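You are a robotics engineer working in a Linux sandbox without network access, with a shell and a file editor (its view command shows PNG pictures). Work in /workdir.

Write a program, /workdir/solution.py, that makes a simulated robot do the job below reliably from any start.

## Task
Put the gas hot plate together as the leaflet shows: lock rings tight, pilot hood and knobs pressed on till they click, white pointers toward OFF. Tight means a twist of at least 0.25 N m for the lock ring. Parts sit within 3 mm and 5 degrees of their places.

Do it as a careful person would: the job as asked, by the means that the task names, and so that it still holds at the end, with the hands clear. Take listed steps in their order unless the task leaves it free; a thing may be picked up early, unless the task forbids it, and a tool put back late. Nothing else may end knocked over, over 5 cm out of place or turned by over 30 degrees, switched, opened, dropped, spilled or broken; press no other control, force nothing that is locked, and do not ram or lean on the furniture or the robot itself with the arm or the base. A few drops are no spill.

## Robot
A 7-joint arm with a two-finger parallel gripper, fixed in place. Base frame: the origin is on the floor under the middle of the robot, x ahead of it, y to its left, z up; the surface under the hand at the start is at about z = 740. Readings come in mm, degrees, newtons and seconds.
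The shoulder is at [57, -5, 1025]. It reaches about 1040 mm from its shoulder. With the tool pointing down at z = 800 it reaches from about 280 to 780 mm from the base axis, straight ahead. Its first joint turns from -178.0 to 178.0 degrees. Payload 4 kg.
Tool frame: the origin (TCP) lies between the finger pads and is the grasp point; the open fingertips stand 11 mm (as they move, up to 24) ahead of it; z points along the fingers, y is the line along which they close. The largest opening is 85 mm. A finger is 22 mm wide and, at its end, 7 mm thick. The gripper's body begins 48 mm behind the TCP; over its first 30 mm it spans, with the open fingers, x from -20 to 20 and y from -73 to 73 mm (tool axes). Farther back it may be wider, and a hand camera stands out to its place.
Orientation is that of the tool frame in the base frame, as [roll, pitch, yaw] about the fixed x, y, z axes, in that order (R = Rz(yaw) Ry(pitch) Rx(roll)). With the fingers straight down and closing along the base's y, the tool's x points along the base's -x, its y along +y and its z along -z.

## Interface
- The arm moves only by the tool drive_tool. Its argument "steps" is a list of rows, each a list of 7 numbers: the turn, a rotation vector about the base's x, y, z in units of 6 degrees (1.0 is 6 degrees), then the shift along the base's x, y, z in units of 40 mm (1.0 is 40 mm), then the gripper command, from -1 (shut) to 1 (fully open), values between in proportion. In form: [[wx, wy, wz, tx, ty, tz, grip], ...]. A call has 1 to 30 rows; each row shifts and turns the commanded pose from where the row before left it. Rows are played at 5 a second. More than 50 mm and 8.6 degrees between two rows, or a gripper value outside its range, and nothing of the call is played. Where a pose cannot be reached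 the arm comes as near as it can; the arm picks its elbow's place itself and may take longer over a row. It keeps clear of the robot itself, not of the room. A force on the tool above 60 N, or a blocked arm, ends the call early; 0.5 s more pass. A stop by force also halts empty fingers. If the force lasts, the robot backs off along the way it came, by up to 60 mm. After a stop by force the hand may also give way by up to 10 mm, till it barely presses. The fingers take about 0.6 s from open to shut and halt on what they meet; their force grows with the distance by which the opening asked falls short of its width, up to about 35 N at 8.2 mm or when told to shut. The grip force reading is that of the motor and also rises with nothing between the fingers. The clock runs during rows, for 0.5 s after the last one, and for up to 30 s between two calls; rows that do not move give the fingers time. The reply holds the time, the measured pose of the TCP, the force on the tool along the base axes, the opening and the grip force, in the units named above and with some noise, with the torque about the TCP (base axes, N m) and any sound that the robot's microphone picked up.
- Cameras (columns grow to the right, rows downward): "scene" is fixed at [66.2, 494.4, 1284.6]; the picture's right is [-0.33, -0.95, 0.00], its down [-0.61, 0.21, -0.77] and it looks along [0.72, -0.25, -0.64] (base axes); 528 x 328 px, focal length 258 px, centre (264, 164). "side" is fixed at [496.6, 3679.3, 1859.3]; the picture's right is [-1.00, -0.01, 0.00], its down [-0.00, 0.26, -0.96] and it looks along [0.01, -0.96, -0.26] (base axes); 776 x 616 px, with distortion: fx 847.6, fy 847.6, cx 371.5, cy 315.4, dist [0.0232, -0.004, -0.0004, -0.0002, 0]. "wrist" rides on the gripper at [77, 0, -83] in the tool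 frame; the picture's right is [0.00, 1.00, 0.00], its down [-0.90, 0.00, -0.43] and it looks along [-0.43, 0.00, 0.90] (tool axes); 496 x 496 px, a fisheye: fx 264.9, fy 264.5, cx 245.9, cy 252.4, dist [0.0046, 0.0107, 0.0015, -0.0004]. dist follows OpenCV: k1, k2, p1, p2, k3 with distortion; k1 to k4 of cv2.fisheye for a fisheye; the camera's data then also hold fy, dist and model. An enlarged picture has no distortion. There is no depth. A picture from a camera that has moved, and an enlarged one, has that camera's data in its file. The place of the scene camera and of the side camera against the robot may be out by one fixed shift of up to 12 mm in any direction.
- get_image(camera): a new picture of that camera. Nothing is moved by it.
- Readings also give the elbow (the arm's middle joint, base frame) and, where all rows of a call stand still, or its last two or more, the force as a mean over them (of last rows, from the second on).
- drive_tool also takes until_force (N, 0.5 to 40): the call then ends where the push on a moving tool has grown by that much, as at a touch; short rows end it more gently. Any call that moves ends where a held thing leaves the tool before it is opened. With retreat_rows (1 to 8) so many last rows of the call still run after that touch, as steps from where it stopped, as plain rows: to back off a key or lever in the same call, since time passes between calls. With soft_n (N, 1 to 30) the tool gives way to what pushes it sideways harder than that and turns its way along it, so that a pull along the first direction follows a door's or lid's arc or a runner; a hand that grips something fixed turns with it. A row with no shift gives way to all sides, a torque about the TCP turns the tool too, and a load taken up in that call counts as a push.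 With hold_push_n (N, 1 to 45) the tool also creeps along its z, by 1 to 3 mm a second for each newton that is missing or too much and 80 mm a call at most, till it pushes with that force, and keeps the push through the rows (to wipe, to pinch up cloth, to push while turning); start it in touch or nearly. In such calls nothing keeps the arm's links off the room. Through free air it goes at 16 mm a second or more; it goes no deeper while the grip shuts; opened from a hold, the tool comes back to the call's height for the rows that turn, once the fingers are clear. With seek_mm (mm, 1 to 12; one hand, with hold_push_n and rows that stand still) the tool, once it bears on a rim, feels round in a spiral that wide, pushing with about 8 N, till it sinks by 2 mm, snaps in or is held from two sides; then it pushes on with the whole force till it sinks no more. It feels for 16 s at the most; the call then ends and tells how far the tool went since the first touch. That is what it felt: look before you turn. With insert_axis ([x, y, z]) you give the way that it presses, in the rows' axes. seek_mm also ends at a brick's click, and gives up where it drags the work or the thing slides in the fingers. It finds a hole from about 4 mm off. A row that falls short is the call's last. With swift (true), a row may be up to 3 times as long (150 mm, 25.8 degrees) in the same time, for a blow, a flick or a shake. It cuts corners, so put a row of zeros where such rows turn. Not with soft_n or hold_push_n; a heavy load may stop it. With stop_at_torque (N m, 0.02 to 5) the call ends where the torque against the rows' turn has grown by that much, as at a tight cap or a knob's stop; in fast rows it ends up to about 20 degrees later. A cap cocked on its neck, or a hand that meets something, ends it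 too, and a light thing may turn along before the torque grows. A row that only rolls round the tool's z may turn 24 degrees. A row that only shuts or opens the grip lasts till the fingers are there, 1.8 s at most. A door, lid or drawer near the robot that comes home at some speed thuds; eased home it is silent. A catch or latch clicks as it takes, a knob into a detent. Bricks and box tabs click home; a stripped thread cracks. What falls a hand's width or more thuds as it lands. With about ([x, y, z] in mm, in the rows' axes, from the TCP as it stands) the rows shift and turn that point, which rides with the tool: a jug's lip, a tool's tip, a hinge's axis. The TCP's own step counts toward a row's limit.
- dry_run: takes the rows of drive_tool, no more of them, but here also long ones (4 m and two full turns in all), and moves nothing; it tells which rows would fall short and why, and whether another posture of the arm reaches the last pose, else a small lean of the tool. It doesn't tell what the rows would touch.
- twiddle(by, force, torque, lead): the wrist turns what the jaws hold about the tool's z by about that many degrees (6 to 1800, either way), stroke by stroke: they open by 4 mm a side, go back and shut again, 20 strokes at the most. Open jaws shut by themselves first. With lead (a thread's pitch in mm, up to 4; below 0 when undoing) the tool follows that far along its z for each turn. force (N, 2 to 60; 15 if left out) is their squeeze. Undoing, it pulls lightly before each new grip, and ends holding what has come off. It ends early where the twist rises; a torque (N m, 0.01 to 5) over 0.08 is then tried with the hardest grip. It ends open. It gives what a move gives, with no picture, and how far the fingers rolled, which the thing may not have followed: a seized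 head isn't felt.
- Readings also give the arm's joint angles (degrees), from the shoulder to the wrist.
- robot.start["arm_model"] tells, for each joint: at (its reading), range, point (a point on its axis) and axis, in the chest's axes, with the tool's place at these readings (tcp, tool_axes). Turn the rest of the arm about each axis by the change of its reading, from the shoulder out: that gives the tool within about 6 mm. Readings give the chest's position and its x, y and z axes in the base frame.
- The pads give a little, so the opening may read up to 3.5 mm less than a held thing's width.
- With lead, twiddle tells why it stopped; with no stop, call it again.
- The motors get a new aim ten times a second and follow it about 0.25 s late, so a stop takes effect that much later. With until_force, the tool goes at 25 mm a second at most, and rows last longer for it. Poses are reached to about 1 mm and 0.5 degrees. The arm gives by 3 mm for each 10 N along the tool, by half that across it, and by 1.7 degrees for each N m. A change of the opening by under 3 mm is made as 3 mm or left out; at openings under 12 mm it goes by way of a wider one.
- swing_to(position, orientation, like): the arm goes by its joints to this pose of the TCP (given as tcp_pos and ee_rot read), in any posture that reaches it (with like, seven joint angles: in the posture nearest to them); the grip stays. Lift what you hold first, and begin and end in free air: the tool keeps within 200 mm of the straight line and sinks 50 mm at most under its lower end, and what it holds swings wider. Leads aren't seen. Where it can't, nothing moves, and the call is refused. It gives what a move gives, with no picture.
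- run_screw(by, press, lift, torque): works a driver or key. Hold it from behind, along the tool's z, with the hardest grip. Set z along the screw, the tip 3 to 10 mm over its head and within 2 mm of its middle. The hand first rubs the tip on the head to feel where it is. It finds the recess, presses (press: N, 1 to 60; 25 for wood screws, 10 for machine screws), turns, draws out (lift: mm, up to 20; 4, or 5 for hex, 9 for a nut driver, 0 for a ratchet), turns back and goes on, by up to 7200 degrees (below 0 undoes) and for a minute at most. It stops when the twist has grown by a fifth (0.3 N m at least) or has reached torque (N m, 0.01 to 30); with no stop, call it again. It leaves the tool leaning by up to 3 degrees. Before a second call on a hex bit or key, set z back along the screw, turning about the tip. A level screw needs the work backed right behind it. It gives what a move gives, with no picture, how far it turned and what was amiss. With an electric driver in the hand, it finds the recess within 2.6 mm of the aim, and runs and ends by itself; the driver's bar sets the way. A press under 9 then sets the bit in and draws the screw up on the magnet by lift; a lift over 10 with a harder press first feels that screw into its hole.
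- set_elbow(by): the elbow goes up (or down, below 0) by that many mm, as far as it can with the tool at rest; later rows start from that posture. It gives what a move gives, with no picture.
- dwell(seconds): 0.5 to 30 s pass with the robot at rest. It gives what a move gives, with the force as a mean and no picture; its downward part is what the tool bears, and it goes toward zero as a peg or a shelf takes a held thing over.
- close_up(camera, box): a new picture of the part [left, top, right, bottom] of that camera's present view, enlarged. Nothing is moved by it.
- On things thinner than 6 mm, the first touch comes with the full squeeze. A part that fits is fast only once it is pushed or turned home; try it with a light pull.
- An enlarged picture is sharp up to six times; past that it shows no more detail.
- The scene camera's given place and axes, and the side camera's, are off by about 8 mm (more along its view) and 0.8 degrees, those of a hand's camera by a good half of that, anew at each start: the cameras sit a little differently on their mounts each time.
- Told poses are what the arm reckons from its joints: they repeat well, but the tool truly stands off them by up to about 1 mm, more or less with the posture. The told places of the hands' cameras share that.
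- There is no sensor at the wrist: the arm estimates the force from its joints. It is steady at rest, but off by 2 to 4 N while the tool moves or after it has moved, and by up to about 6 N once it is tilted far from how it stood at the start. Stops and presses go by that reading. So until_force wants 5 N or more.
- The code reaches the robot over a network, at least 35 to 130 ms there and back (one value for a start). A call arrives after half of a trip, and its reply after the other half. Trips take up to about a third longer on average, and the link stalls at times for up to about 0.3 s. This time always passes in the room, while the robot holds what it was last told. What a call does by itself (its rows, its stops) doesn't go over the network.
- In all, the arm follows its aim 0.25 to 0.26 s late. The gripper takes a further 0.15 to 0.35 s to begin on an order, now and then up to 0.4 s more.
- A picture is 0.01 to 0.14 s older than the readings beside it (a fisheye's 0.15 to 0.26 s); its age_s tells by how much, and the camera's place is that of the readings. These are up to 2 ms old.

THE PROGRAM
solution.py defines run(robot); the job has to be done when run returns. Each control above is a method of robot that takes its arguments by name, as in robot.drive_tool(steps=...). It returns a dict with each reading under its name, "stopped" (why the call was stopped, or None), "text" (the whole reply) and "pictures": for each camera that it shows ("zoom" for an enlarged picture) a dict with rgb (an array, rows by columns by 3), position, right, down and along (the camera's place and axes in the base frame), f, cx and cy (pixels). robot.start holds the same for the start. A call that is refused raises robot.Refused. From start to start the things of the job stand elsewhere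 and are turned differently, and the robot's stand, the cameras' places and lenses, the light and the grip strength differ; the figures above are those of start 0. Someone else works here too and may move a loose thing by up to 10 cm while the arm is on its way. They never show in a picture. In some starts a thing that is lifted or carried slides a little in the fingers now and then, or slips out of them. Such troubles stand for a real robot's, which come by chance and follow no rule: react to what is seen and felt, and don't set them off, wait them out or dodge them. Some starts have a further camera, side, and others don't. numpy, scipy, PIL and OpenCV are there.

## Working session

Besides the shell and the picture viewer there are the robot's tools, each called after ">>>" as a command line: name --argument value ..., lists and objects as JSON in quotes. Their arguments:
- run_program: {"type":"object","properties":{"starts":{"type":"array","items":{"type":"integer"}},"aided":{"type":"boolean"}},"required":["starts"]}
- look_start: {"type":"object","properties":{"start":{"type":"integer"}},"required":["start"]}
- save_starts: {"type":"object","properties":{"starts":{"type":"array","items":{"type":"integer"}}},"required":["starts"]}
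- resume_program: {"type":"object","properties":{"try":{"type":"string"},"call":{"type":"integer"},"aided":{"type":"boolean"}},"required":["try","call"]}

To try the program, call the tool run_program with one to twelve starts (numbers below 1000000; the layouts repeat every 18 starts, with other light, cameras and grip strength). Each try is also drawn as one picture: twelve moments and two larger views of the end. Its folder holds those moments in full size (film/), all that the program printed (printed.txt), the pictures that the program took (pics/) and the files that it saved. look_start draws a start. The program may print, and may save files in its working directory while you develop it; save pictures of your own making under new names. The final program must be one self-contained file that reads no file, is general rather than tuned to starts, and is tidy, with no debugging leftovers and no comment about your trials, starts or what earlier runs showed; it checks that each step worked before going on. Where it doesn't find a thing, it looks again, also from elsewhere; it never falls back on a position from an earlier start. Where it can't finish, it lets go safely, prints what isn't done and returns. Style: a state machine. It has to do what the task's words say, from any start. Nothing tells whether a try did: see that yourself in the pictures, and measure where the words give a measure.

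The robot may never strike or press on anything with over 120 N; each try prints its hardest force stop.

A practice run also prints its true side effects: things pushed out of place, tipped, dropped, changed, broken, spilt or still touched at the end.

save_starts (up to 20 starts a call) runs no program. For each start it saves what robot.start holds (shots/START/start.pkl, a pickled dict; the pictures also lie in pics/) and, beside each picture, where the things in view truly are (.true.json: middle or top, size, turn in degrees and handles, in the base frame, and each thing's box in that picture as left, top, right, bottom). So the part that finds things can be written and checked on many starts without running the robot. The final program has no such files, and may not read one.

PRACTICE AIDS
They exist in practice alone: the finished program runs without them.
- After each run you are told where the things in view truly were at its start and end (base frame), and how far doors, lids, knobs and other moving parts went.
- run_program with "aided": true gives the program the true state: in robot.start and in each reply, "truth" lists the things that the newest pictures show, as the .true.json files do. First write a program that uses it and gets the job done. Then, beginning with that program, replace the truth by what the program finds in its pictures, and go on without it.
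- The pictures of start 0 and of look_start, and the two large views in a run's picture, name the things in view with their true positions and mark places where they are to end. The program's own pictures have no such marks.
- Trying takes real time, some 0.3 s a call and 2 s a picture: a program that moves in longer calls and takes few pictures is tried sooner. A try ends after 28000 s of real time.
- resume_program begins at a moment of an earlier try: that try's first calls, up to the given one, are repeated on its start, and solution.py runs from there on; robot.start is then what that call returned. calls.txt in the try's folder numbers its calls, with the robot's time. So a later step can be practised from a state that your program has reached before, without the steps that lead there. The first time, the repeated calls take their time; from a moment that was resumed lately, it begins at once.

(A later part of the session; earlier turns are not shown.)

View /tmp/s.png

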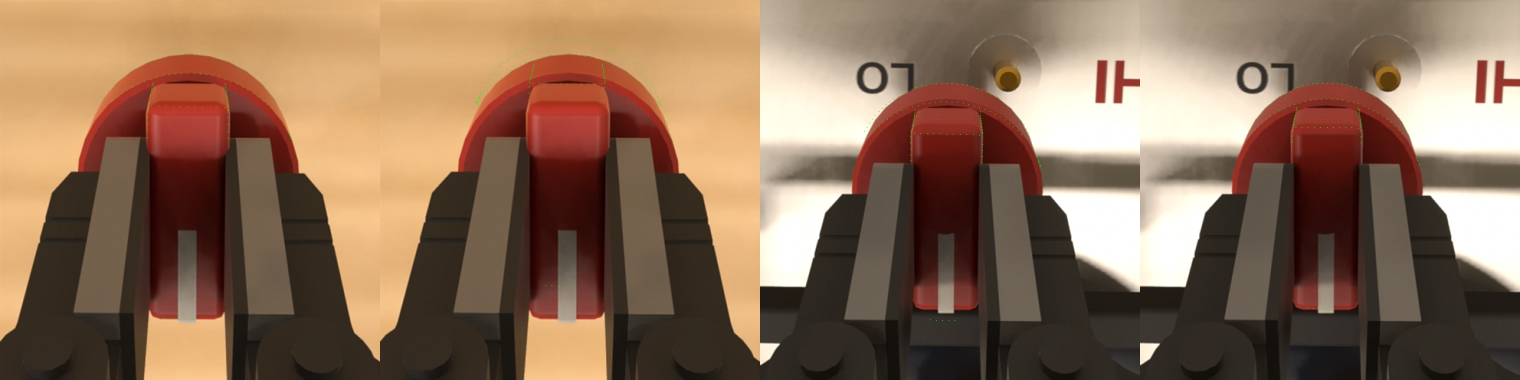

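```bash
cd /workdir; wc -l src/*.py dev/*.py; cat src/a_geom.py src/b_parts.py
```

```text
   191 src/a_geom.py
   167 src/b_parts.py
   167 src/c_vision.py
    96 src/d_plate.py
   124 src/e_find.py
   219 src/f_arm.py
   180 src/g_plan.py
   383 src/h_job.py
    39 dev/ba.py
    30 dev/core.py
    71 dev/dbg.py
    15 dev/e1.py
    12 dev/e2.py
    14 dev/e3.py
    24 dev/e4.py
    70 dev/e5.py
    14 dev/e6.py
    86 dev/e7.py
     9 dev/ed.py
    17 dev/hoods.py
    25 dev/layouts.py
    58 dev/meas.py
    40 dev/meas2.py
    19 dev/sheet.py
     3 dev/show.py
    17 dev/summ.py
    22 dev/tfind.py
    32 dev/tplan.py
    17 dev/undef.py
   108 dev/xlib.py
  2269 total
"""Assembles the two-burner gas hot plate in the order of its leaflet.

Lengths are in mm and angles in degrees, in the base frame unless said otherwise.
"""
from collections import Counter
from copy import copy
from dataclasses import dataclass, replace
from enum import Enum, auto
from functools import lru_cache
from itertools import combinations, combinations_with_replacement, product

import cv2
import numpy as np
from scipy.optimize import least_squares
from scipy.spatial.transform import Rotation


class Trouble(Exception):
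    """A step did not go as it should; the state machine looks again."""


# ---------------------------------------------------------------- geometry

UP = np.array([0.0, 0.0, 1.0])


def rotation(vector):
    """The matrix of a rotation vector given in degrees."""
    return cv2.Rodrigues(np.radians(np.asarray(vector, float)))[0]


def rot_x(angle):
    return rotation([angle, 0, 0])


def rot_y(angle):
    return rotation([0, angle, 0])


def rot_z(angle):
    return rotation([0, 0, angle])


def turn_vector(matrix):
    return Rotation.from_matrix(matrix).as_rotvec(degrees=True)


def wrap(angle, period=360.0):
    return (angle + period / 2) % period - period / 2


def bearing(vector):
    return float(np.degrees(np.arctan2(vector[1], vector[0])))


def angle_between(a, b):
    return float(np.degrees(np.arctan2(np.linalg.norm(np.cross(a, b)), np.dot(a, b))))


def flat_distance(a, b):
    return float(np.hypot(a[0] - b[0], a[1] - b[1]))


class Pose:
    """A rigid placement; `pose @ x` applies it to another pose or to points."""

    def __init__(self, p=(0.0, 0.0, 0.0), R=None):
        self.p = np.array(p, float)
        self.R = np.eye(3) if R is None else np.array(R, float)

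    def __matmul__(self, other):
        if isinstance(other, Pose):
            return Pose(self.p + self.R @ other.p, self.R @ other.R)
        return np.asarray(other, float) @ self.R.T + self.p

    def inverse(self):
        return Pose(-self.R.T @ self.p, self.R.T)

    def local(self, points):
        return (np.asarray(points, float) - self.p) @ self.R

    def shifted(self, shift):
        return Pose(self.p + shift, self.R)

    def turned(self, matrix, pivot):
        return Pose(pivot + matrix @ (self.p - pivot), matrix @ self.R)

    @property
    def yaw(self):
        return bearing(self.R[:, 0])

    @property
    def tilt(self):
        return angle_between(self.R[:, 2], UP)


def slab(start, way, low, high):
    """Where segments (0 at their start, 1 at their end) enter and leave a slab."""
    way = np.where(np.abs(way) < 1e-9, 1e-9, way)
    first, second = (low - start) / way, (high - start) / way
    return np.minimum(first, second), np.maximum(first, second)


def line_points(a, b, spacing):
    a, b = np.asarray(a, float), np.asarray(b, float)
    length = np.linalg.norm(b - a)
    count = max(1, int(length / spacing))
    points = a + np.outer((np.arange(count) + 0.5) / count, b - a)
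    return points, np.tile((b - a) / length, (count, 1))


class Tube:
    """An upright cylinder, hollow if it has a bore."""

    def __init__(self, radius, bottom, top, bore=0.0, at=(0.0, 0.0)):
        self.radius, self.bottom, self.top, self.bore = radius, bottom, top, bore
        self.at = np.array(at, float)

    def crossed(self, start, way, grow):
        enter, leave = slab(start[:, 2], way[:, 2], self.bottom - grow, self.top + grow)
        enter, leave = np.maximum(enter, 0), np.minimum(leave, 1)
        a, d = start[:, :2] - self.at, way[:, :2]
        closest = np.clip(-(a * d).sum(1) / np.maximum((d * d).sum(1), 1e-9), enter, leave)
        radii = [np.linalg.norm(a + d * t[:, None], axis=1) for t in (closest, enter, leave)]
        return ((enter < leave) & (radii[0] < self.radius + grow)
                & (np.maximum(radii[1], radii[2]) > self.bore - grow if self.bore else True))

    def distance(self, points):
        radial = np.linalg.norm(points[..., :2] - self.at, axis=-1)
        across = radial - self.radius
        if self.bore:
            across = np.maximum(across, self.bore - radial)
        along = np.maximum(self.bottom - points[..., 2], points[..., 2] - self.top)
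        return (np.hypot(np.maximum(across, 0), np.maximum(along, 0))
                + np.minimum(np.maximum(across, along), 0))

    def circle(self, radius, z, spacing):
        a = np.linspace(0, 2 * np.pi, max(12, int(2 * np.pi * radius / spacing)), endpoint=False)
        return (np.c_[self.at + radius * np.c_[np.cos(a), np.sin(a)], np.full(len(a), z)],
                np.c_[-np.sin(a), np.cos(a), 0 * a])

    def edges(self, eye, spacing):
        curves = [self.circle(r, z, spacing) for r in (self.radius, self.bore) if r
                  for z in (self.bottom, self.top)]
        way = eye[:2] - self.at
        if np.linalg.norm(way) > self.radius:
            half = np.arccos(self.radius / np.linalg.norm(way))
            for a in np.radians(bearing(way)) + np.array([-half, half]):
                xy = self.at + self.radius * np.array([np.cos(a), np.sin(a)])
                curves.append(line_points([*xy, self.bottom], [*xy, self.top], spacing))
        return curves

    def skin(self, spacing):
        heights = np.linspace(self.bottom, self.top, 2 + int((self.top - self.bottom) / spacing))
        return np.vstack([self.circle(self.radius, z, spacing)[0] for z in heights])


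class Box:
    """A block given by its ranges along the three axes."""

    def __init__(self, xs, ys, zs):
        self.low, self.high = np.sort(np.array([xs, ys, zs], float), axis=1).T

    def crossed(self, start, way, grow):
        enter, leave = slab(start, way, self.low - grow, self.high + grow)
        return np.maximum(enter.max(1), 0) < np.minimum(leave.min(1), 1)

    def distance(self, points):
        beyond = np.maximum(self.low - points, points - self.high)
        return np.linalg.norm(np.maximum(beyond, 0), axis=-1) + np.minimum(beyond.max(-1), 0)

    def edges(self, eye, spacing):
        corners = np.array([np.where(pick, self.high, self.low) for pick in np.ndindex(2, 2, 2)])
        return [line_points(a, b, spacing) for a, b in combinations(corners, 2) if (a != b).sum() == 1]

    def skin(self, spacing):
        ticks = [np.linspace(a, b, 2 + int((b - a) / spacing)) for a, b in zip(self.low, self.high)]
        points = np.stack(np.meshgrid(*ticks), -1).reshape(-1, 3)
        return points[self.distance(points) > -1e-6]


def crossed(solids, start, end, grow=0.0):
    """Which of the segments from `start` to `end` pass through any of the solids."""
    start, end = np.broadcast_arrays(start, end)
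    return np.any([solid.crossed(start, end - start, grow) for solid in solids], axis=0)


def clearance(solids, points):
    return np.min([solid.distance(points) for solid in solids], axis=0)


# ---------------------------------------------------------------- the hand's shape

def tip_reach(opening):
    """How far the fingertips stand ahead of the TCP."""
    return float(np.interp(opening, [0, 10, 25, 40, 55, 70, 85], [23.8, 24.3, 23.8, 22.3, 19.8, 16.0, 10.8]))


def mirrored(blocks):
    return [Box((-wide, wide), side * np.array(ys), zs) for wide, ys, zs in blocks for side in (-1, 1)]


@lru_cache(maxsize=None)
def gripper_solids(opening):
    """The fingers, and the links with the palm, in the tool frame."""
    tip, half = tip_reach(opening), opening / 2
    fingers = mirrored([(11, (half, half + 7), (tip - 38, tip)), (9, (half + 7, half + 13.5), (tip - 38, tip - 7))])
    elbow = 61.5 + opening / 12
    links = mirrored([(19, (max(half - 2, 0), half + 22), (tip - 44, tip - 35)),
                      (19, (max(half - 2, 0), half + 32), (tip - 57, tip - 44)),
                      (19, (min(half, 12), max(half + 32, (half + 32 + elbow) / 2)), (tip - 70, tip - 57)),
                      (19, (min(half, 12), max(half + 32, elbow)), (-95, tip - 70))])
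    return fingers, links + [Box((-20, 20), (-38, 38), (-90, -48))]


def hand_hides(points, eye, opening, grow=2.0):
    """Which points the gripper hides from the eye; all in the tool frame."""
    fingers, links = gripper_solids(round(opening))
    return crossed(fingers + links, points, eye, grow)


@lru_cache(maxsize=None)
def hand_points(opening):
    """Points on the fingers, and on the hand's body with its camera and the wrist."""
    fingers, links = gripper_solids(opening)
    body = [Tube(40, -180, -85), Tube(48, -360, -180), Box((-58, -38), (-19, 19), (-135, -88)),
            Box((62, 98), (-16, 16), (-122, -78)), Box((30, 84), (-48, 48), (-176, -130))]
    return (np.vstack([solid.skin(6) for solid in fingers]),
            np.vstack([solid.skin(12) for solid in links] + [solid.skin(18) for solid in body]))


# ---------------------------------------------------------------- the kit

ALL_ROUND = tuple(range(0, 360, 15))


@dataclass(frozen=True)
class Grip:
    """A patch of a part for the pads, which close along y of `frame` once that is turned by one of `turns`."""
    width: float
    zs: tuple
    xs: tuple = (0.0, 0.0)
    y: float = 0.0
    turns: tuple = ALL_ROUND
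    steady: bool = True       # whether the part can be fitted from this grip
    frame: Pose = Pose()


@dataclass(eq=False)
class Kind:
    """A sort of part. Its frame has z up the assembled part and the origin at its lowest point."""
    name: str
    solids: list
    spacing: float = 1.5      # between the edge points that are looked for
    colour: str = "grey"
    level: float = 0.0        # height of the section by which it is known from above
    grips: tuple = ()
    symmetry: float = 0.0     # the turn that maps it on itself; 0 for any

    def __post_init__(self):
        self.skin = np.vstack([solid.skin(8) for solid in self.solids])
        self.middle = UP * (self.skin[:, 2].min() + self.skin[:, 2].max()) / 2
        self.radius = float(np.abs(self.skin[:, :2]).max())
        self.extent = float(np.linalg.norm(self.skin - self.middle, axis=1).max())
        self.turns = np.arange(0, 360, self.symmetry or 15)
        self.dark = self.colour == "dark"


@dataclass(eq=False)
class Thing:
    """A part at a pose, with the score of its sighting and the doubt about its place."""
    kind: Kind
    pose: Pose
    score: float = 1.0
    doubt: float = 0.0

    @property
    def middle(self):
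        return self.pose @ self.kind.middle


def grate_solids():
    solids, whole = [], (-72.75, 72.75)
    for side in (-1, 1):
        bar, prong = (side * 65.25, side * 72.75), (side * 22.7, side * 72.75)
        solids += [Box(whole, bar, (48.1, 56.2)), Box(bar, whole, (48.1, 56.2)),
                   Box(prong, (-3.25, 3.25), (52.3, 62)), Box((-3.25, 3.25), prong, (52.3, 62))]
        solids += [Tube(4.8, 0, 48.1, at=(side * 69, y)) for y in (-69, 69)]
    return solids


def head_kind(name, radius, spigot):
    return Kind(name, [Tube(radius, 12, 24, bore=8.5), Tube(spigot, 0, 16)], level=15.9,
                grips=(Grip(2 * radius, (11.5, 24)),))


def cap_kind(name, radius):
    return Kind(name, [Tube(radius, 7.2, 14.4), Tube(8, 0, 7.2)], colour="dark", level=11,
                grips=(Grip(2 * radius, (7, 14.4)),))


HOOD = Kind("pilot hood", [Tube(9, 0, 18), Tube(4.4, -0.05, 0), Tube(6, 21.95, 22)], 0.7, level=12,
            grips=(Grip(18, (-1.5, 18)),
                   Grip(22, (-7.5, 6), turns=(0, 180), steady=False, frame=Pose(11 * UP, rot_x(90) @ rot_y(90)))))
BOWL = Kind("drip bowl", [Tube(60.9, 0, 17, bore=58.2), Tube(60.9, 0, 3, bore=17.6)], 2.5, "dark", 2.9,
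            tuple(Grip(2.7, (5, 17), y=side * 59.5) for side in (-1, 1)))
RING = Kind("lock ring", [Tube(24, 0, 12, bore=17.3)], 1.5, "brass", 8, (Grip(48, (2, 12)),))
LARGE_HEAD, SMALL_HEAD = head_kind("large burner head", 28, 12), head_kind("small burner head", 21, 8.5)
LARGE_CAP, SMALL_CAP = cap_kind("large burner cap", 29), cap_kind("small burner cap", 22)
GRATE = Kind("pan grate", grate_solids(), 2.5, "dark", 54,
             tuple(Grip(6.5, (52.5, 62), (side * 24, side * 44), turns=(0, 90, 180, 270)) for side in (-1, 1)), 90)
KNOB = Kind("gas knob", [Tube(18, 0, 13.6), Box((-5.7, 5.7), (-16.3, 16.3), (13, 26.7))], 1.0, "red", 13,
            (*(Grip(11.5, (14.6, 26.7), (-10, 10), turns=(turn,)) for turn in (90, 270)),
             Grip(36, (2, 13.6), steady=False)), 360)
KNOB_POINTER = np.array([[0, y, 26.7] for y in range(5, 14)], float)
PARTS = (HOOD, BOWL, RING, LARGE_HEAD, SMALL_HEAD, LARGE_CAP, SMALL_CAP, GRATE, KNOB)

# The plate's frame: origin under the pilot pin on the top face, the knobs on the side of -y.
PLATE_HEIGHT = 70.0
BURNER_X = 92.0
STEM_Y = -112.0
HOLE_RADIUS = 5.5
LEG_HOLES = [(x, y) for x in (-69, 69) for y in (-69, 69)]
HOLES = np.array([[side * BURNER_X + x, y, 0] for side in (-1, 1) for x, y in LEG_HOLES])
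PLATE_TOP = Kind("top", [Box((-180, 180), (-140, 86), (-1, 0))], 4)
PLATE = Kind("hot plate", [Box((-180, 180), (-140, 86), (-PLATE_HEIGHT, 0)),
                           Box((-180, 180), (86, 102), (-PLATE_HEIGHT, -20))])
PIN = Kind("pilot pin", [Tube(8, 0, 4), Tube(3.5, 4, 17)], 0.7)
LARGE_POST, SMALL_POST = (Kind("burner post", [Tube(17, 0, 22, bore=bore)]) for bore in (12.4, 9.1))
STEM = Kind("valve stem", [Tube(9, 0, 3), Tube(3, 3, 13.5)], 0.7)
LEAFLET_ROOM = Kind("room for the leaflet", [Box((-260, 260), (0, 160), (0, 300))])
SOCKETS = Kind("leg holes", [Tube(HOLE_RADIUS, -0.05, 0, at=at) for at in LEG_HOLES], 1.0, symmetry=90)


@dataclass(frozen=True)
class Step:
    """A part and where it goes: onto a socket at `place`, which it meets `entry` above its seat."""
    kind: Kind
    socket: Kind
    place: tuple
    seat: float               # above the socket's origin
    entry: float
    slack: float = 2.0        # how far above its seat it may come to rest before it is made fast
    clicks: bool = False


def leaflet_steps():
    """The large burner is the left one as seen from the knobs."""
    burners = (-BURNER_X, LARGE_POST, LARGE_HEAD, LARGE_CAP), (BURNER_X, SMALL_POST, SMALL_HEAD, SMALL_CAP)
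    return [Step(HOOD, PIN, (0, 0, 0), 4, 13, 7, clicks=True),
            *(Step(BOWL, post, (x, 0, 0), 0, 22) for x, post, _, _ in burners),
            *(Step(RING, post, (x, 0, 0), 3, 19, 13) for x, post, _, _ in burners),
            *(Step(head, post, (x, 0, 0), 10, 12) for x, post, head, _ in burners),
            *(Step(cap, head, (x, 0, 10), 17, 7) for x, _, head, cap in burners),
            *(Step(GRATE, SOCKETS, (x, 0, 0), -8, 8) for x, *_ in burners),
            *(Step(KNOB, STEM, (x, STEM_Y, 0), 3.5, 10, 6, clicks=True) for x, *_ in burners)]
```

```bash
cd /workdir; cat src/c_vision.py src/e_find.py
```

```text
# ---------------------------------------------------------------- pictures

NOMINAL_MOUNT = Pose([77.0, 0.0, -83.0], rot_y(-25.5) @ rot_z(90))


class Lens:
    """Projection of a pinhole or fisheye picture; a pixel's centre has whole coordinates."""

    def __init__(self, picture):
        self.focal = np.array([picture["f"], picture.get("fy", picture["f"])], float)
        self.centre = np.array([picture["cx"], picture["cy"]], float) - 0.5
        self.fisheye = np.array(picture["dist"], float) if picture.get("model") == "fisheye" else None

    def stretch(self, angle):
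        return 1 + sum(k * angle ** (2 * i + 2) for i, k in enumerate(self.fisheye))

    def project(self, points):
        if self.fisheye is None:
            return self.centre + self.focal * points[..., :2] / np.maximum(points[..., 2:], 1e-3)
        off_axis = np.maximum(np.linalg.norm(points[..., :2], axis=-1, keepdims=True), 1e-9)
        angle = np.arctan2(off_axis, points[..., 2:])
        return self.centre + self.focal * points[..., :2] / off_axis * angle * self.stretch(angle)

    def rays(self, pixels):
        xy = (np.asarray(pixels, float) - self.centre) / self.focal
        size = np.maximum(np.linalg.norm(xy, axis=-1, keepdims=True), 1e-9)
        angle = np.arctan(size)
        if self.fisheye is not None:
            for _ in range(6):
                angle = size / self.stretch(angle)
        return np.concatenate([xy / size * np.sin(angle), np.cos(angle)], -1)


class View:
    """A picture of the hand's camera with the tool pose and opening at which it was taken."""

    def __init__(self, picture, tool, opening, mount):
        self.rgb = np.asarray(picture["rgb"], np.float32)
        self.lens = Lens(picture)
        self.tool, self.opening, self.camera = tool, opening, tool @ mount
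        self.blockers = []

    def behind(self, things):
        """The same view, for what may be hidden by these things."""
        view = copy(self)
        view.blockers = things
        return view

    def project(self, points):
        return self.lens.project(self.camera.local(points))

    def on_plane(self, pixels, height):
        rays = self.lens.rays(pixels) @ self.camera.R.T
        return self.camera.p + rays * (height - self.camera.p[2]) / np.minimum(rays[..., 2:], -1e-3)

    def sample(self, pixels):
        pixels = np.asarray(pixels, np.float32)
        return cv2.remap(self.rgb, pixels[..., 0], pixels[..., 1], cv2.INTER_LINEAR,
                         borderMode=cv2.BORDER_REPLICATE)

    def colours(self, points):
        return self.sample(self.project(points)[None])[0]

    def sees(self, points, grow=2.0):
        """Which points lie in the picture and are not hidden by the hand or a blocker."""
        pixels = self.project(points)
        inside = np.all((pixels > 3) & (pixels < np.array(self.rgb.shape[1::-1]) - 4), axis=1)
        if self.lens.fisheye is not None:
            inside &= np.linalg.norm(pixels - self.lens.centre, axis=1) < 1.06 * self.lens.focal[0]
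        for thing in self.blockers:
            inside &= ~crossed(thing.kind.solids, thing.pose.local(points), thing.pose.local(self.camera.p), -0.3)
        return inside & ~hand_hides(self.tool.local(points), self.tool.local(self.camera.p), self.opening, grow)

    def pixel_size(self, point):
        local = self.camera.local(point)
        return (local[2] if self.lens.fisheye is None else np.linalg.norm(local)) / self.lens.focal[0]


# ---------------------------------------------------------------- fitting shapes to edges

def visible_edges(view, kind, pose):
    """Points and directions, in the kind's frame, of the edges that the view shows.

    For a dark kind only the outline counts; its directions have the background on their left.
    """
    eye = pose.local(view.camera.p)
    curves = [curve for solid in kind.solids for curve in solid.edges(eye, kind.spacing)]
    points, tangents = (np.vstack(column) for column in zip(*curves))
    keep = ~crossed(kind.solids, points, eye, -0.12) & view.sees(pose @ points)
    points, tangents = points[keep], tangents[keep]
    across = np.cross(tangents, points - eye)
    across /= np.maximum(np.linalg.norm(across, axis=1, keepdims=True), 1e-9)
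    if kind.dark and len(points):
        left, right = (np.any([crossed(kind.solids, eye, eye + 3 * (points + side * gap * across - eye))
                               for gap in (0.3, 1.2)], axis=0) for side in (1, -1))
        tangents = np.where(left[:, None], -tangents, tangents)
        points, tangents = points[left != right], tangents[left != right]
    return points, tangents


def edge_profiles(view, kind, points, tangents, reach):
    """Edge strength along the picture's normals through the points, `reach` pixels either way."""
    pixels = view.project(points)
    along = view.project(points + 0.2 * tangents) - pixels
    along /= np.maximum(np.linalg.norm(along, axis=1, keepdims=True), 1e-9)
    normals = along[:, ::-1] * [1, -1]
    offsets = np.arange(-np.ceil(reach) - 1.25, np.ceil(reach) + 1.3, 0.25)
    line = pixels[:, None] + normals[:, None] * offsets[:, None]
    colours = sum(view.sample(line + step * along[:, None]) for step in (-1.5, -0.5, 0.5, 1.5)) / 4
    colours = cv2.GaussianBlur(colours, (7, 1), 1.5)
    change = colours[:, 10:] - colours[:, :-10]
    if kind.dark:
        strength = np.maximum(change.mean(2), 0) * 100 / (colours[:, 10:].mean(2) + 40)
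    else:
        strength = np.linalg.norm(change, axis=2) / np.sqrt(3)
    return pixels, normals, offsets[5:-5], strength


@dataclass
class Fit:
    """A fitted pose, the share of its edges that the picture bears out, and their number."""
    pose: Pose
    support: float
    count: int


def fit_shape(view, kind, guess, spread, reach, axes=np.eye(3), pivot=None):
    """Moves a shape from a guess until its edges lie on those of the picture.

    `spread` is how far it may plausibly shift along and turn about `axes` (six numbers), and
    `reach` how far from the guess its edges are looked for at first.
    """
    pivot = guess @ kind.middle if pivot is None else pivot
    spread = np.maximum(np.asarray(spread, float), 1e-4)
    size = view.pixel_size(pivot)

    def moved(x):
        return guess.turned(rotation(axes @ x[3:]), pivot).shifted(axes @ x[:3])

    x, fine = np.zeros(6), max(2.0, 0.5 / size)
    for window in np.geomspace(max(reach / size, fine), fine, 6):
        pose = moved(x)
        local, tangents = visible_edges(view, kind, pose)
        if len(local) < 10:
            return Fit(pose, 0.0, 0)
        pixels, normals, offsets, strength = edge_profiles(
            view, kind, pose @ local, tangents @ pose.R.T, window)
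        peaks = np.zeros_like(strength)
        peaks[:, 1:-1] = strength[:, 1:-1] * (strength[:, 1:-1] >= np.maximum(strength[:, :-2], strength[:, 2:]))
        best = np.argmax(np.sqrt(peaks) * np.exp(-0.5 * (offsets / window) ** 2), axis=1)
        found = peaks[np.arange(len(best)), best]
        targets = pixels + normals * offsets[best, None]

        def misses(values):
            return ((view.project(moved(values) @ local) - targets) * normals).sum(1) * size

        for _ in range(4):
            miss = misses(x)
            slope = np.column_stack([(misses(x + 0.01 * e) - miss) / 0.01 for e in np.eye(6)])
            weight = np.clip((found - 3) / 15, 0, 1) / (1 + (miss / (0.3 * window * size)) ** 2) ** 2
            weight = weight / (window * size) ** 2
            x -= np.linalg.solve(slope.T @ (slope * weight[:, None]) + np.diag(spread ** -2),
                                 slope.T @ (miss * weight) + x / spread ** 2)
    borne_out = (np.abs(misses(x)) < 0.6 * fine * size) * np.clip((found - 3) / 6, 0, 1)
    return Fit(moved(x), float(borne_out.mean()), len(local))


# ---------------------------------------------------------------- finding the loose parts

def ramp(values, zero, one):
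    return np.clip((values - zero) / (one - zero), 0, 1)


def tint(rgb):
    return np.log((rgb[..., ::2] + 8) / (rgb[..., 1:2] + 8))


def grid(xs, ys, z):
    return np.array([[x, y, z] for x in xs for y in ys], float)


def disc(radius):
    points = grid(*[np.linspace(-radius, radius, 15)] * 2, 0)
    return points[np.linalg.norm(points, axis=1) <= radius]


class Palette:
    """Tells colours apart by those of the plate's grey top and of the table around it."""

    def __init__(self, views, plate):
        def colours(points, blockers):
            return np.vstack([view.colours(points)[view.behind(blockers).sees(points)] for view in views])

        top = colours(plate @ grid(range(-170, 171, 20), range(-130, 81, 20), 0), [])
        table = colours(plate @ grid([*range(-330, -200, 10), *range(210, 331, 10)], range(-120, 81, 20),
                                     -PLATE_HEIGHT), [Thing(PLATE, plate)])
        self.grey = np.median(tint(top[top.max(1) <= np.median(top.max(1))]), axis=0)
        self.table = np.median(tint(table), axis=0)
        self.brightness = np.median(table.mean(1))

    def share(self, colour, rgb):
        """How well, from 0 to 1, each pixel has the named colour."""
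        tints = tint(rgb)
        if colour == "table":
            return ramp(np.linalg.norm(tints - self.table, axis=-1), 0.2, 0.1)
        if colour == "red":
            return ramp(tints[..., 0] - self.grey[0], 0.45, 0.65)
        if colour == "brass":
            return ramp(tints[..., 1] - self.grey[1], -0.42, -0.56)
        neutral = ramp(np.linalg.norm(tints - self.grey - [-0.02, 0.05], axis=-1), 0.26, 0.16)
        light = ramp(rgb.mean(-1) / self.brightness, 0.55, 0.8)
        return neutral * (1 - light if colour == "dark" else light)


@lru_cache(maxsize=None)
def section(kind, yaw):
    """Points inside a kind's section at its level, and in a band around it, 2 mm apart."""
    half = 2 * int(kind.extent / 2 + 6)
    ticks = np.arange(-half, half + 1, 2.0)
    points = np.stack([*np.meshgrid(ticks, ticks), np.full((len(ticks),) * 2, kind.level)], -1)
    inside = clearance(kind.solids, points @ rot_z(yaw)) < 0
    away = 2 * cv2.distanceTransform((~inside).astype(np.uint8), cv2.DIST_L2, 3)
    return points, inside, (away > 4) & (away < 11)


def find_parts(view, palette, table):
    """Everything on the table that has the colour and the section of a part."""
    ahead = view.on_plane(view.lens.centre - [0, 50], table)
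    found = []
    for kind in PARTS:
        image, places = plan_view(view, ahead + UP * kind.level, min(view.camera.p[2] - table, 400), 2.0)
        colour = palette.share(kind.colour, image).astype(np.float32)
        yaws = range(0, 90, 5) if kind is GRATE else [0]
        scores = np.array([cv2.filter2D(colour, -1, inside / inside.sum() - band / band.sum())
                           for _, inside, band in (section(kind, yaw) for yaw in yaws)])
        best = scores.max(0)
        for row, column in np.argwhere((best > 0.55) & (best == cv2.dilate(best, np.ones((11, 11))))):
            yaw = yaws[scores[:, row, column].argmax()]
            points, inside, band = section(kind, yaw)
            origin = places[row, column] - UP * kind.level
            ground = palette.share("table", view.colours(origin + points[band])).mean()
            score = float(best[row, column] * min(1.0, 0.3 + ground))
            if score > 0.55 and view.sees(origin + points[inside]).mean() > 0.8:
                found.append(Thing(kind, Pose(origin, rot_z(yaw)), score, doubt=3.0))
    return found


def overlap(a, b):
    return flat_distance(a.middle, b.middle) < 0.9 * (a.kind.radius + b.kind.radius)


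def distinct(things, merit):
    """Of sightings that overlap, the best one."""
    kept = []
    for thing in sorted(things, key=merit, reverse=True):
        if not any(overlap(thing, other) for other in kept):
            kept.append(thing)
    return kept


def lying(kind, middle, yaw):
    """The pose of a part on its side, its foot toward `yaw`."""
    return Pose(middle, rot_z(yaw) @ rot_y(-90)) @ Pose(-kind.middle)


def refit(view, thing, reach, turn=3.0):
    """Fits a thing that rests at a known height, from its pose so far."""
    turns = thing.kind.symmetry or thing.pose.tilt > 45
    return fit_shape(view, thing.kind, thing.pose, [reach, reach, 0.2, 0, 0, turn if turns else 0], reach)


def examine(view, thing, table):
    """The fit of a part on the table of which only the rough place is known."""
    kind, (x, y, _) = thing.kind, thing.middle
    if kind is HOOD:
        guesses = [lying(HOOD, [x, y, table + HOOD.radius], yaw) for yaw in range(0, 360, 30)]
    else:
        yaws = range(0, 180, 20) if kind is KNOB else [thing.pose.yaw]
        guesses = [Pose([x, y, table], rot_z(yaw)) for yaw in yaws]
    fits = [refit(view, Thing(kind, guess), 6, 15) for guess in guesses]
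    best = max((refit(view, Thing(kind, fit.pose), 2) for fit in fits), key=lambda fit: fit.support)
    if kind is HOOD:
        centred = best.pose @ Pose(HOOD.middle)
        best = max((refit(view, Thing(kind, centred @ Pose(slide * UP, rot_x(turn)) @ Pose(-HOOD.middle)), 1.2)
                    for turn in (0, 180) for slide in (-4, -2, 0, 2, 4)), key=lambda fit: fit.support)
    if kind is KNOB:
        best.pose = max((best.pose, best.pose @ Pose(R=rot_z(180))),
                        key=lambda pose: view.colours(pose @ KNOB_POINTER)[:, 1:].mean())
    return best
```

```bash
cd /workdir; cat src/f_arm.py src/g_plan.py
```

```text
# ---------------------------------------------------------------- the arm

OPEN = 85.0
FLIP = np.diag([1.0, -1.0, -1.0])


def tool_axes(yaw, lean=0.0):
    """Fingers down with the camera toward `yaw`, then leaned so that they point that way."""
    return rot_z(yaw) @ rot_y(-lean) @ FLIP


class Reach:
    """What the arm can reach with its elbow up."""

    def __init__(self, start):
        model = start["arm_model"]
        chest = Pose(start["chest position"], np.array(start["chest axes"]).T)
        points = chest @ np.array(model["point"])
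        self.shoulder = np.array([*points[0, :2], points[1, 2]])
        self.upper = np.linalg.norm(points[3] - points[1])
        self.fore = np.linalg.norm(points[5] - points[3])
        self.hand = np.linalg.norm(chest @ np.array(model["tcp"]) - points[5])
        self.longest = self.upper + self.fore - 4

    def wrist(self, tool):
        return tool.p - self.hand * tool.R[:, 2] - self.shoulder

    def azimuth(self, point):
        return bearing(point - self.shoulder)

    def point(self, azimuth, radius, height):
        return np.array([*(self.shoulder + rot_z(azimuth) @ [radius, 0, 0])[:2], height])

    def polar(self, tool):
        """The wrist's azimuth and radius, the TCP's height, the lean about two axes, and the roll."""
        wrist = self.wrist(tool)
        axes = rot_z(-bearing(wrist)) @ tool.R
        swing = np.cross(-UP, axes[:, 2])
        lean = swing * angle_between(-UP, axes[:, 2]) / max(np.linalg.norm(swing), 1e-9)
        roll = bearing(rotation(-lean) @ axes[:, 0])
        return np.array([bearing(wrist), np.hypot(*wrist[:2]), tool.p[2], lean[0], lean[1], roll])

    def from_polar(self, values):
        azimuth, radius, height, sideways, inward, roll = values
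        axes = rot_z(azimuth) @ rotation([sideways, inward, 0]) @ rot_z(roll) @ FLIP
        return Pose(self.point(azimuth, radius, height) + self.hand * axes[:, 2] * [1, 1, 0], axes)

    def joints(self, tool):
        """Near joint angles for a pose, good enough to choose a posture by."""
        wrist, polar = self.wrist(tool), self.polar(tool)
        span = min(np.linalg.norm(wrist), self.longest)
        bend = np.degrees(np.arccos(np.clip((span ** 2 - self.upper ** 2 - self.fore ** 2)
                                            / (2 * self.upper * self.fore), -1, 1)))
        lift = angle_between(UP, wrist) - bearing(rot_z(bend) @ [self.fore, 0, 0] + [self.upper, 0, 0])
        return np.array([polar[0], lift, 0, bend, 0, 180 + polar[4] - lift - bend, polar[5]])

    def allows(self, tool, margin=0.0):
        if not 290 < np.linalg.norm(self.wrist(tool)) < self.longest - margin:
            return False
        joints = self.joints(tool)
        return abs(joints[5]) < 108 and abs(joints[6]) < 160 and abs(joints[0]) < 125

    def drawn_in(self, tool, margin=12.0):
        """The pose, moved toward the robot as far as it takes to be within reach."""
        wrist = self.wrist(tool)
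        excess = np.hypot(*wrist[:2]) - np.sqrt(max((self.longest - margin) ** 2 - wrist[2] ** 2, 0))
        return tool.shifted(rot_z(bearing(wrist)) @ [-max(excess, 0), 0, 0])


def eased(count):
    """Shares of a way in steps of 1 / count at most, which start and end slowly."""
    speeds = np.r_[1 / 3, 2 / 3, np.ones(max(count - 2, 0)), 2 / 3, 1 / 3]
    return np.cumsum(speeds) / speeds.sum()


class Arm:
    """The robot's controls in terms of poses. `aim` is the commanded pose, `tool` the measured one."""

    def __init__(self, robot):
        self.robot, self.reply = robot, robot.start
        self.reach = Reach(robot.start)
        self.aim = self.tool
        self.asked = min(OPEN, self.opening)
        self.mount = NOMINAL_MOUNT
        self.lens = None
        self.still = True
        self.heard = ""

    @property
    def tool(self):
        return Pose(self.reply["tcp_pos"], Rotation.from_euler("xyz", self.reply["ee_rot"], degrees=True).as_matrix())

    @property
    def opening(self):
        return float(self.reply["width"])

    @property
    def polar(self):
        """The aim in polar terms, with the roll on the side on which the last joint stands."""
        values, last = self.reach.polar(self.aim), self.reply["joint angles"][6]
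        return np.r_[values[:5], last + wrap(values[5] - last)]

    @property
    def contorted(self):
        return abs(self.reply["joint angles"][2]) > 60

    def call(self, control, **arguments):
        try:
            self.reply = getattr(self.robot, control)(**arguments)
        except self.robot.Refused as refusal:
            self.aim = self.tool
            raise Trouble(f"{control} was refused ({refusal})")
        self.heard += self.reply["text"]
        self.still = control == "dwell"
        return self.reply["stopped"]

    def play(self, poses, **options):
        """Drives through the poses; returns why it was stopped, or None."""
        for first in range(0, len(poses), 30):
            rows, before = [], self.aim
            for pose in poses[first:first + 30]:
                row = [*turn_vector(pose.R @ self.aim.R.T) / 6, *(pose.p - self.aim.p) / 40, self.asked / 42.5 - 1]
                rows.append([float(value) for value in row])
                self.aim = pose
            stopped = self.call("drive_tool", steps=rows, **options)
            way = self.aim.p - before.p
            if stopped and "row's line" in stopped:
                share = (self.tool.p - before.p) @ way / max(way @ way, 1e-9)
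                self.aim = Pose(before.p + share * way, self.aim.R)
            elif stopped:
                self.aim = self.tool
            if stopped:
                return stopped
        return None

    def straight(self, goal, shares):
        turn = turn_vector(goal.R @ self.aim.R.T)
        return [Pose(self.aim.p + s * (goal.p - self.aim.p), rotation(s * turn) @ self.aim.R) for s in shares]

    def rows_to(self, goal, step):
        return int(np.ceil(max(np.linalg.norm(goal.p - self.aim.p) / step,
                               np.linalg.norm(turn_vector(goal.R @ self.aim.R.T)) / 5, 1)))

    def arrive(self, goal, stopped):
        if stopped or np.linalg.norm(self.tool.p - goal.p) > 6:
            self.aim = self.tool
            raise Trouble(stopped or "the arm fell short")

    def move(self, goal, step=25.0):
        """A straight move through free air."""
        count = self.rows_to(goal, step)
        self.arrive(goal, self.play(self.straight(goal, eased(count) if count > 1 else [1])))

    def feel(self, goal, step, force):
        """A straight move that ends at a touch; returns whether there was one."""
        shares = np.linspace(0, 1, self.rows_to(goal, step) + 1)[1:]
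        stopped = self.play(self.straight(goal, shares), until_force=force)
        if stopped and "row's line" not in stopped:
            raise Trouble(stopped)
        return bool(stopped)

    def settle(self, goal):
        """A move after which the measured place is corrected across the table."""
        self.move(goal)
        for _ in range(3):
            miss = (goal.p - self.tool.p) * [1, 1, 0]
            if np.linalg.norm(miss) > 0.45:
                self.move(self.aim.shifted(0.55 * miss))

    def arc(self, goal):
        """A move through free air around the robot that keeps the last joint off its stops."""
        start, end = self.polar, self.reach.polar(goal)
        probes = [self.reach.from_polar(start + s * (end - start)) for s in np.linspace(0, 1, 21)]
        pace = max(max(np.linalg.norm(b.p - a.p) / 34, np.linalg.norm(turn_vector(b.R @ a.R.T)) / 7.5)
                   for a, b in zip(probes, probes[1:]))
        path = [self.reach.from_polar(start + s * (end - start)) for s in eased(int(20 * pace) + 1)]
        self.arrive(goal, self.play([self.reach.drawn_in(pose, 0) for pose in path]))

    def swing(self, goal):
        """A move by the joints into the plain posture; it needs much free air."""
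        euler = Rotation.from_matrix(goal.R).as_euler("xyz", degrees=True)
        stopped = self.call("swing_to", position=goal.p.tolist(), orientation=euler.tolist(),
                            like=self.reach.joints(goal).tolist())
        self.aim = goal
        self.arrive(goal, stopped)

    def grip(self, opening):
        self.asked = float(np.clip(opening, 0, OPEN))
        self.play([self.aim])

    def rest(self):
        if not self.still:
            self.call("dwell", seconds=0.5)

    def aimed_at(self, point, distance, axes):
        """The pose with these axes from which the camera sees the point above the fingers."""
        sight = axes @ self.mount.R @ rot_x(9) @ UP
        return Pose(point - distance * sight - axes @ self.mount.p, axes)

    def picture(self, control, name, **arguments):
        reply = getattr(self.robot, control)(camera="wrist", **arguments)
        return View(reply["pictures"][name], self.tool, self.opening, self.mount)

    def look(self):
        self.rest()
        view = self.picture("get_image", "wrist")
        self.lens = view.lens
        return view

    def zoom(self, points, margin):
        """An enlarged picture of the points and what lies within `margin` of them."""
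        self.rest()
        local = (self.tool @ self.mount).local(points)
        pixels = self.lens.project(np.vstack([local + margin * side * axis for side in (-1, 1) for axis in np.eye(3)]))
        size = 2 * self.lens.centre.mean()
        low, high = np.clip(pixels.min(0), 0, size - 40), np.clip(pixels.max(0), 40, size - 4)
        return self.picture("close_up", "zoom", box=[int(v) for v in (*low, *np.maximum(high, low + 30))])


# ---------------------------------------------------------------- what stands where

FAR = 30.0                    # gaps wider than this are all alike


class Scene:
    """The plate, the parts fitted to it and the loose ones."""

    def __init__(self, plate, palette, robot):
        self.plate, self.palette = plate, palette
        self.table = plate.p[2] - PLATE_HEIGHT
        self.body = Thing(PLATE, plate)
        middle = plate @ Pose([0, -19, -PLATE_HEIGHT], rot_z(0 if plate.local(robot)[1] < 0 else 180))
        self.leaflet = Thing(LEAFLET_ROOM, middle @ Pose([0, 165, 0], rot_x(-22)))
        self.fitted = [Thing(step.socket, plate @ Pose(step.place)) for step in leaflet_steps()
                       if step.kind in (HOOD, BOWL, KNOB)]
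        self.loose = []

    def gap(self, points, ignore=None):
        """The least distance from the points to the table or a thing."""
        least = min(FAR, points[:, 2].min() - self.table)
        for thing in (self.body, self.leaflet, *self.fitted, *self.loose):
            near = points[np.linalg.norm(points - thing.middle, axis=1) < thing.kind.extent + FAR]
            if len(near) and thing is not ignore:
                least = min(least, clearance(thing.kind.solids, thing.pose.local(near)).min() - thing.doubt)
        return least

    def of_kind(self, kind):
        return [thing for thing in self.loose if thing.kind is kind]

    def beside_plate(self, thing):
        x, y, _ = self.leaflet.pose.local(thing.middle)
        return clearance(PLATE.solids, self.plate.local(thing.middle)) > 5 and (abs(x) > 240 or y < -10)

    def gone(self, view, thing):
        """Whether the view shows bare table where the thing was."""
        points = thing.middle + disc(thing.kind.radius)
        return (view.sees(points).all() and view.pixel_size(thing.middle) < 2
                and self.palette.share("table", view.colours(points)).mean() > 0.92)

    def update(self, view):
        """Takes in what a picture shows of the loose parts."""
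        view = view.behind([self.body])
        seen = [thing for thing in find_parts(view, self.palette, self.table) if self.beside_plate(thing)]
        known = [thing for thing in self.loose if not self.gone(view, thing)]
        self.loose = distinct(seen + known, lambda thing: thing.score + 0.15 * (thing in seen))


# ---------------------------------------------------------------- planning grasps and ways

SPARE = 16.0                  # by how much the jaws open wider than a part
PITCHES = sorted(range(-180, 180, 5), key=abs)
PAD_SPOTS = np.array([[x, 0, z] for x in range(-10, 11) for z in np.arange(-22, 4, 0.5)])


def grasp(thing, grip, turn, pitch):
    """The tool pose whose pads cover most of a grip's patch, and the share that they cover."""
    frame, axes = thing.pose @ grip.frame @ Pose(R=rot_z(turn)), tool_axes(0, pitch)
    centre = np.array([np.mean(grip.xs), grip.y, np.mean(grip.zs)])
    patch = (grid(np.unique(np.linspace(*grip.xs, 5)), [grip.y], 0)[:, None]
             + np.outer(np.linspace(*grip.zs, 8), UP)).reshape(-1, 3)
    on_pad = PAD_SPOTS[:, None] + (patch - centre) @ axes
    cover = ramp(np.minimum(11 - np.abs(on_pad[..., 0]), -on_pad[..., 2]), -1, 2).mean(1)
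    corners = centre + (np.array([[-11, 0, 0], [11, 0, 0]]) - PAD_SPOTS[:, None]) @ axes.T
    floor = (thing.pose @ thing.kind.skin)[:, 2].min() + 1.5
    cover *= np.all((corners[..., 2] > grip.zs[0] - 0.3) & ((frame @ corners)[..., 2] > floor), axis=1)
    best = np.argmax(cover - 0.003 * np.abs(PAD_SPOTS[:, 0]))
    return frame @ Pose(centre - axes @ (PAD_SPOTS[best] + tip_reach(grip.width) * UP), axes), cover[best]


@dataclass
class Plan:
    """How to hold a part (`hold` is its pose in the tool frame) and where to put it."""
    cost: float = np.inf
    grip: Grip = None
    hold: Pose = None
    target: Pose = None


class Planner:
    """Chooses tool poses that the arm reaches with ease and that keep the hand clear."""

    def __init__(self, scene, reach):
        self.scene, self.reach = scene, reach
        self.failed = []

    def strain(self, tool):
        lean = angle_between(-UP, tool.R[:, 2])
        if lean > 66 or not (self.reach.allows(tool, 3) and self.reach.allows(tool.shifted(22 * UP))):
            return np.inf
        *_, sideways, _, roll = self.reach.polar(tool)
        stretch = ramp(self.reach.longest - np.linalg.norm(self.reach.wrist(tool)), 35, 0)
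        repeats = sum(np.linalg.norm(tool.p - pose.p) < 25
                      and np.linalg.norm(turn_vector(tool.R @ pose.R.T)) < 18 for pose in self.failed)
        return (lean / 20) ** 2 + (sideways / 30) ** 2 + (roll / 110) ** 4 + 2 * stretch ** 2 + 3 * repeats

    def crowding(self, tool, opening, part=None):
        fingers, body = (tool @ points for points in hand_points(round(opening)))
        body_gap = self.scene.gap(body)
        finger_gap = self.scene.gap(fingers + UP, part) if body_gap > 5 else 0
        return np.inf if finger_gap < 1.5 else 4 * ramp(body_gap, 18, 5) ** 2 + 3 * ramp(finger_gap, 2.5, 1.5)

    def easiest(self, tools, opening, part=None, bound=np.inf):
        """The cost and the index of the best of the poses; the index is None if none is below the bound."""
        strains, best = [self.strain(tool) for tool in tools], None
        for index in np.argsort(strains):
            if strains[index] >= bound:
                break
            cost = strains[index] + self.crowding(tools[index], opening, part)
            if cost < bound:
                bound, best = cost, index
        return bound, best

    def carry(self, part, grips, targets):
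        """The best way to take a part and to put it at one of the targets."""
        best = Plan()
        for pitch, grip in product(PITCHES, grips):
            turns = [turn for turn in grip.turns
                     if (axes := part.pose.R @ grip.frame.R @ tool_axes(turn, pitch))[2, 2] < -0.4
                     and abs(axes[2, 1]) < 0.1 and (angle_between(-UP, axes[:, 2]) / 20) ** 2 < best.cost]
            tools, covers = zip(*(grasp(part, grip, turn, pitch) for turn in turns)) if turns else ((), [0])
            if min(covers) < 0.3:
                continue
            cost = 4 * (1 - min(covers)) + 2 * (not grip.steady)
            taking, pick = self.easiest(tools, grip.width + SPARE, part, best.cost - cost)
            if pick is not None:
                hold = tools[pick].inverse() @ part.pose
                putting, put = self.easiest([target @ hold.inverse() for target in targets],
                                            grip.width + SPARE, part, best.cost - cost - taking)
                if put is not None:
                    best = Plan(cost + taking + putting, grip, hold, targets[put])
        return best

    def seats(self, step):
        return [self.scene.plate @ Pose(step.place + step.seat * UP, rot_z(turn)) for turn in step.kind.turns]

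    def fitting(self, part, step):
        return self.carry(part, [grip for grip in part.kind.grips if grip.steady], self.seats(step))

    def rests(self, part, spots):
        """For each free spot on the table, the roomiest first, the part's poses there."""
        low = (part.pose @ part.kind.skin)[:, 2].min()
        height = self.scene.table + part.middle[2] - low
        rooms = [self.scene.gap(disc(part.kind.extent + 35) + [*spot[:2], self.scene.table + 12], part)
                 - abs(flat_distance(spot, self.reach.shoulder) - 540) / 50 for spot in spots]
        for index in np.argsort(rooms)[::-1][:12]:
            middle = np.array([*spots[index][:2], height])
            if self.scene.gap(part.pose @ part.kind.skin + middle - part.middle + 12 * UP, part) > 8:
                yield [part.pose.shifted(middle - part.middle).turned(rot_z(turn), middle)
                       for turn in range(0, 360, 30)]

    def detour(self, part, step, spots):
        """A way to put the part down where it can be taken anew and fitted."""
        others, self.scene.loose = self.scene.loose, [thing for thing in self.scene.loose if thing is not part]
        try:
            for poses in self.rests(part, spots):
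                costs = np.array([self.fitting(Thing(part.kind, pose), step).cost for pose in poses])
                plan = self.carry(part, part.kind.grips, [pose for pose, cost in zip(poses, costs)
                                                          if cost < costs.min() + 3])
                if plan.grip:
                    return plan
            return Plan()
        finally:
            self.scene.loose = others

    def crossing(self, start, goal, opening, load):
        """Poses that lead from above the start to above the goal, clear of all that is or may be put there."""
        points = np.vstack([*hand_points(round(opening)), load])
        first, last = start, self.reach.polar(goal)
        for rise, inward in product(range(0, 300, 15), (0, 110)):
            stations = np.array([first, (first + last) / 2 - [0, inward, 0, 0, 0, 0], last])
            stations[:, 2] = max(first[2], last[2]) + rise
            way = [self.reach.drawn_in(self.reach.from_polar(a + share * (b - a)))
                   for a, b in zip(stations, stations[1:]) for share in np.linspace(0, 1, 9)]
            if (all((pose @ points)[:, 2].min() > self.scene.plate.p[2] + 8 for pose in way)
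                    and all(self.scene.gap(pose @ points) > 14 for pose in way)):
                return [way[0], way[9], way[-1]] if inward else [way[0], way[-1]]
        raise Trouble("no clear way was found")
```

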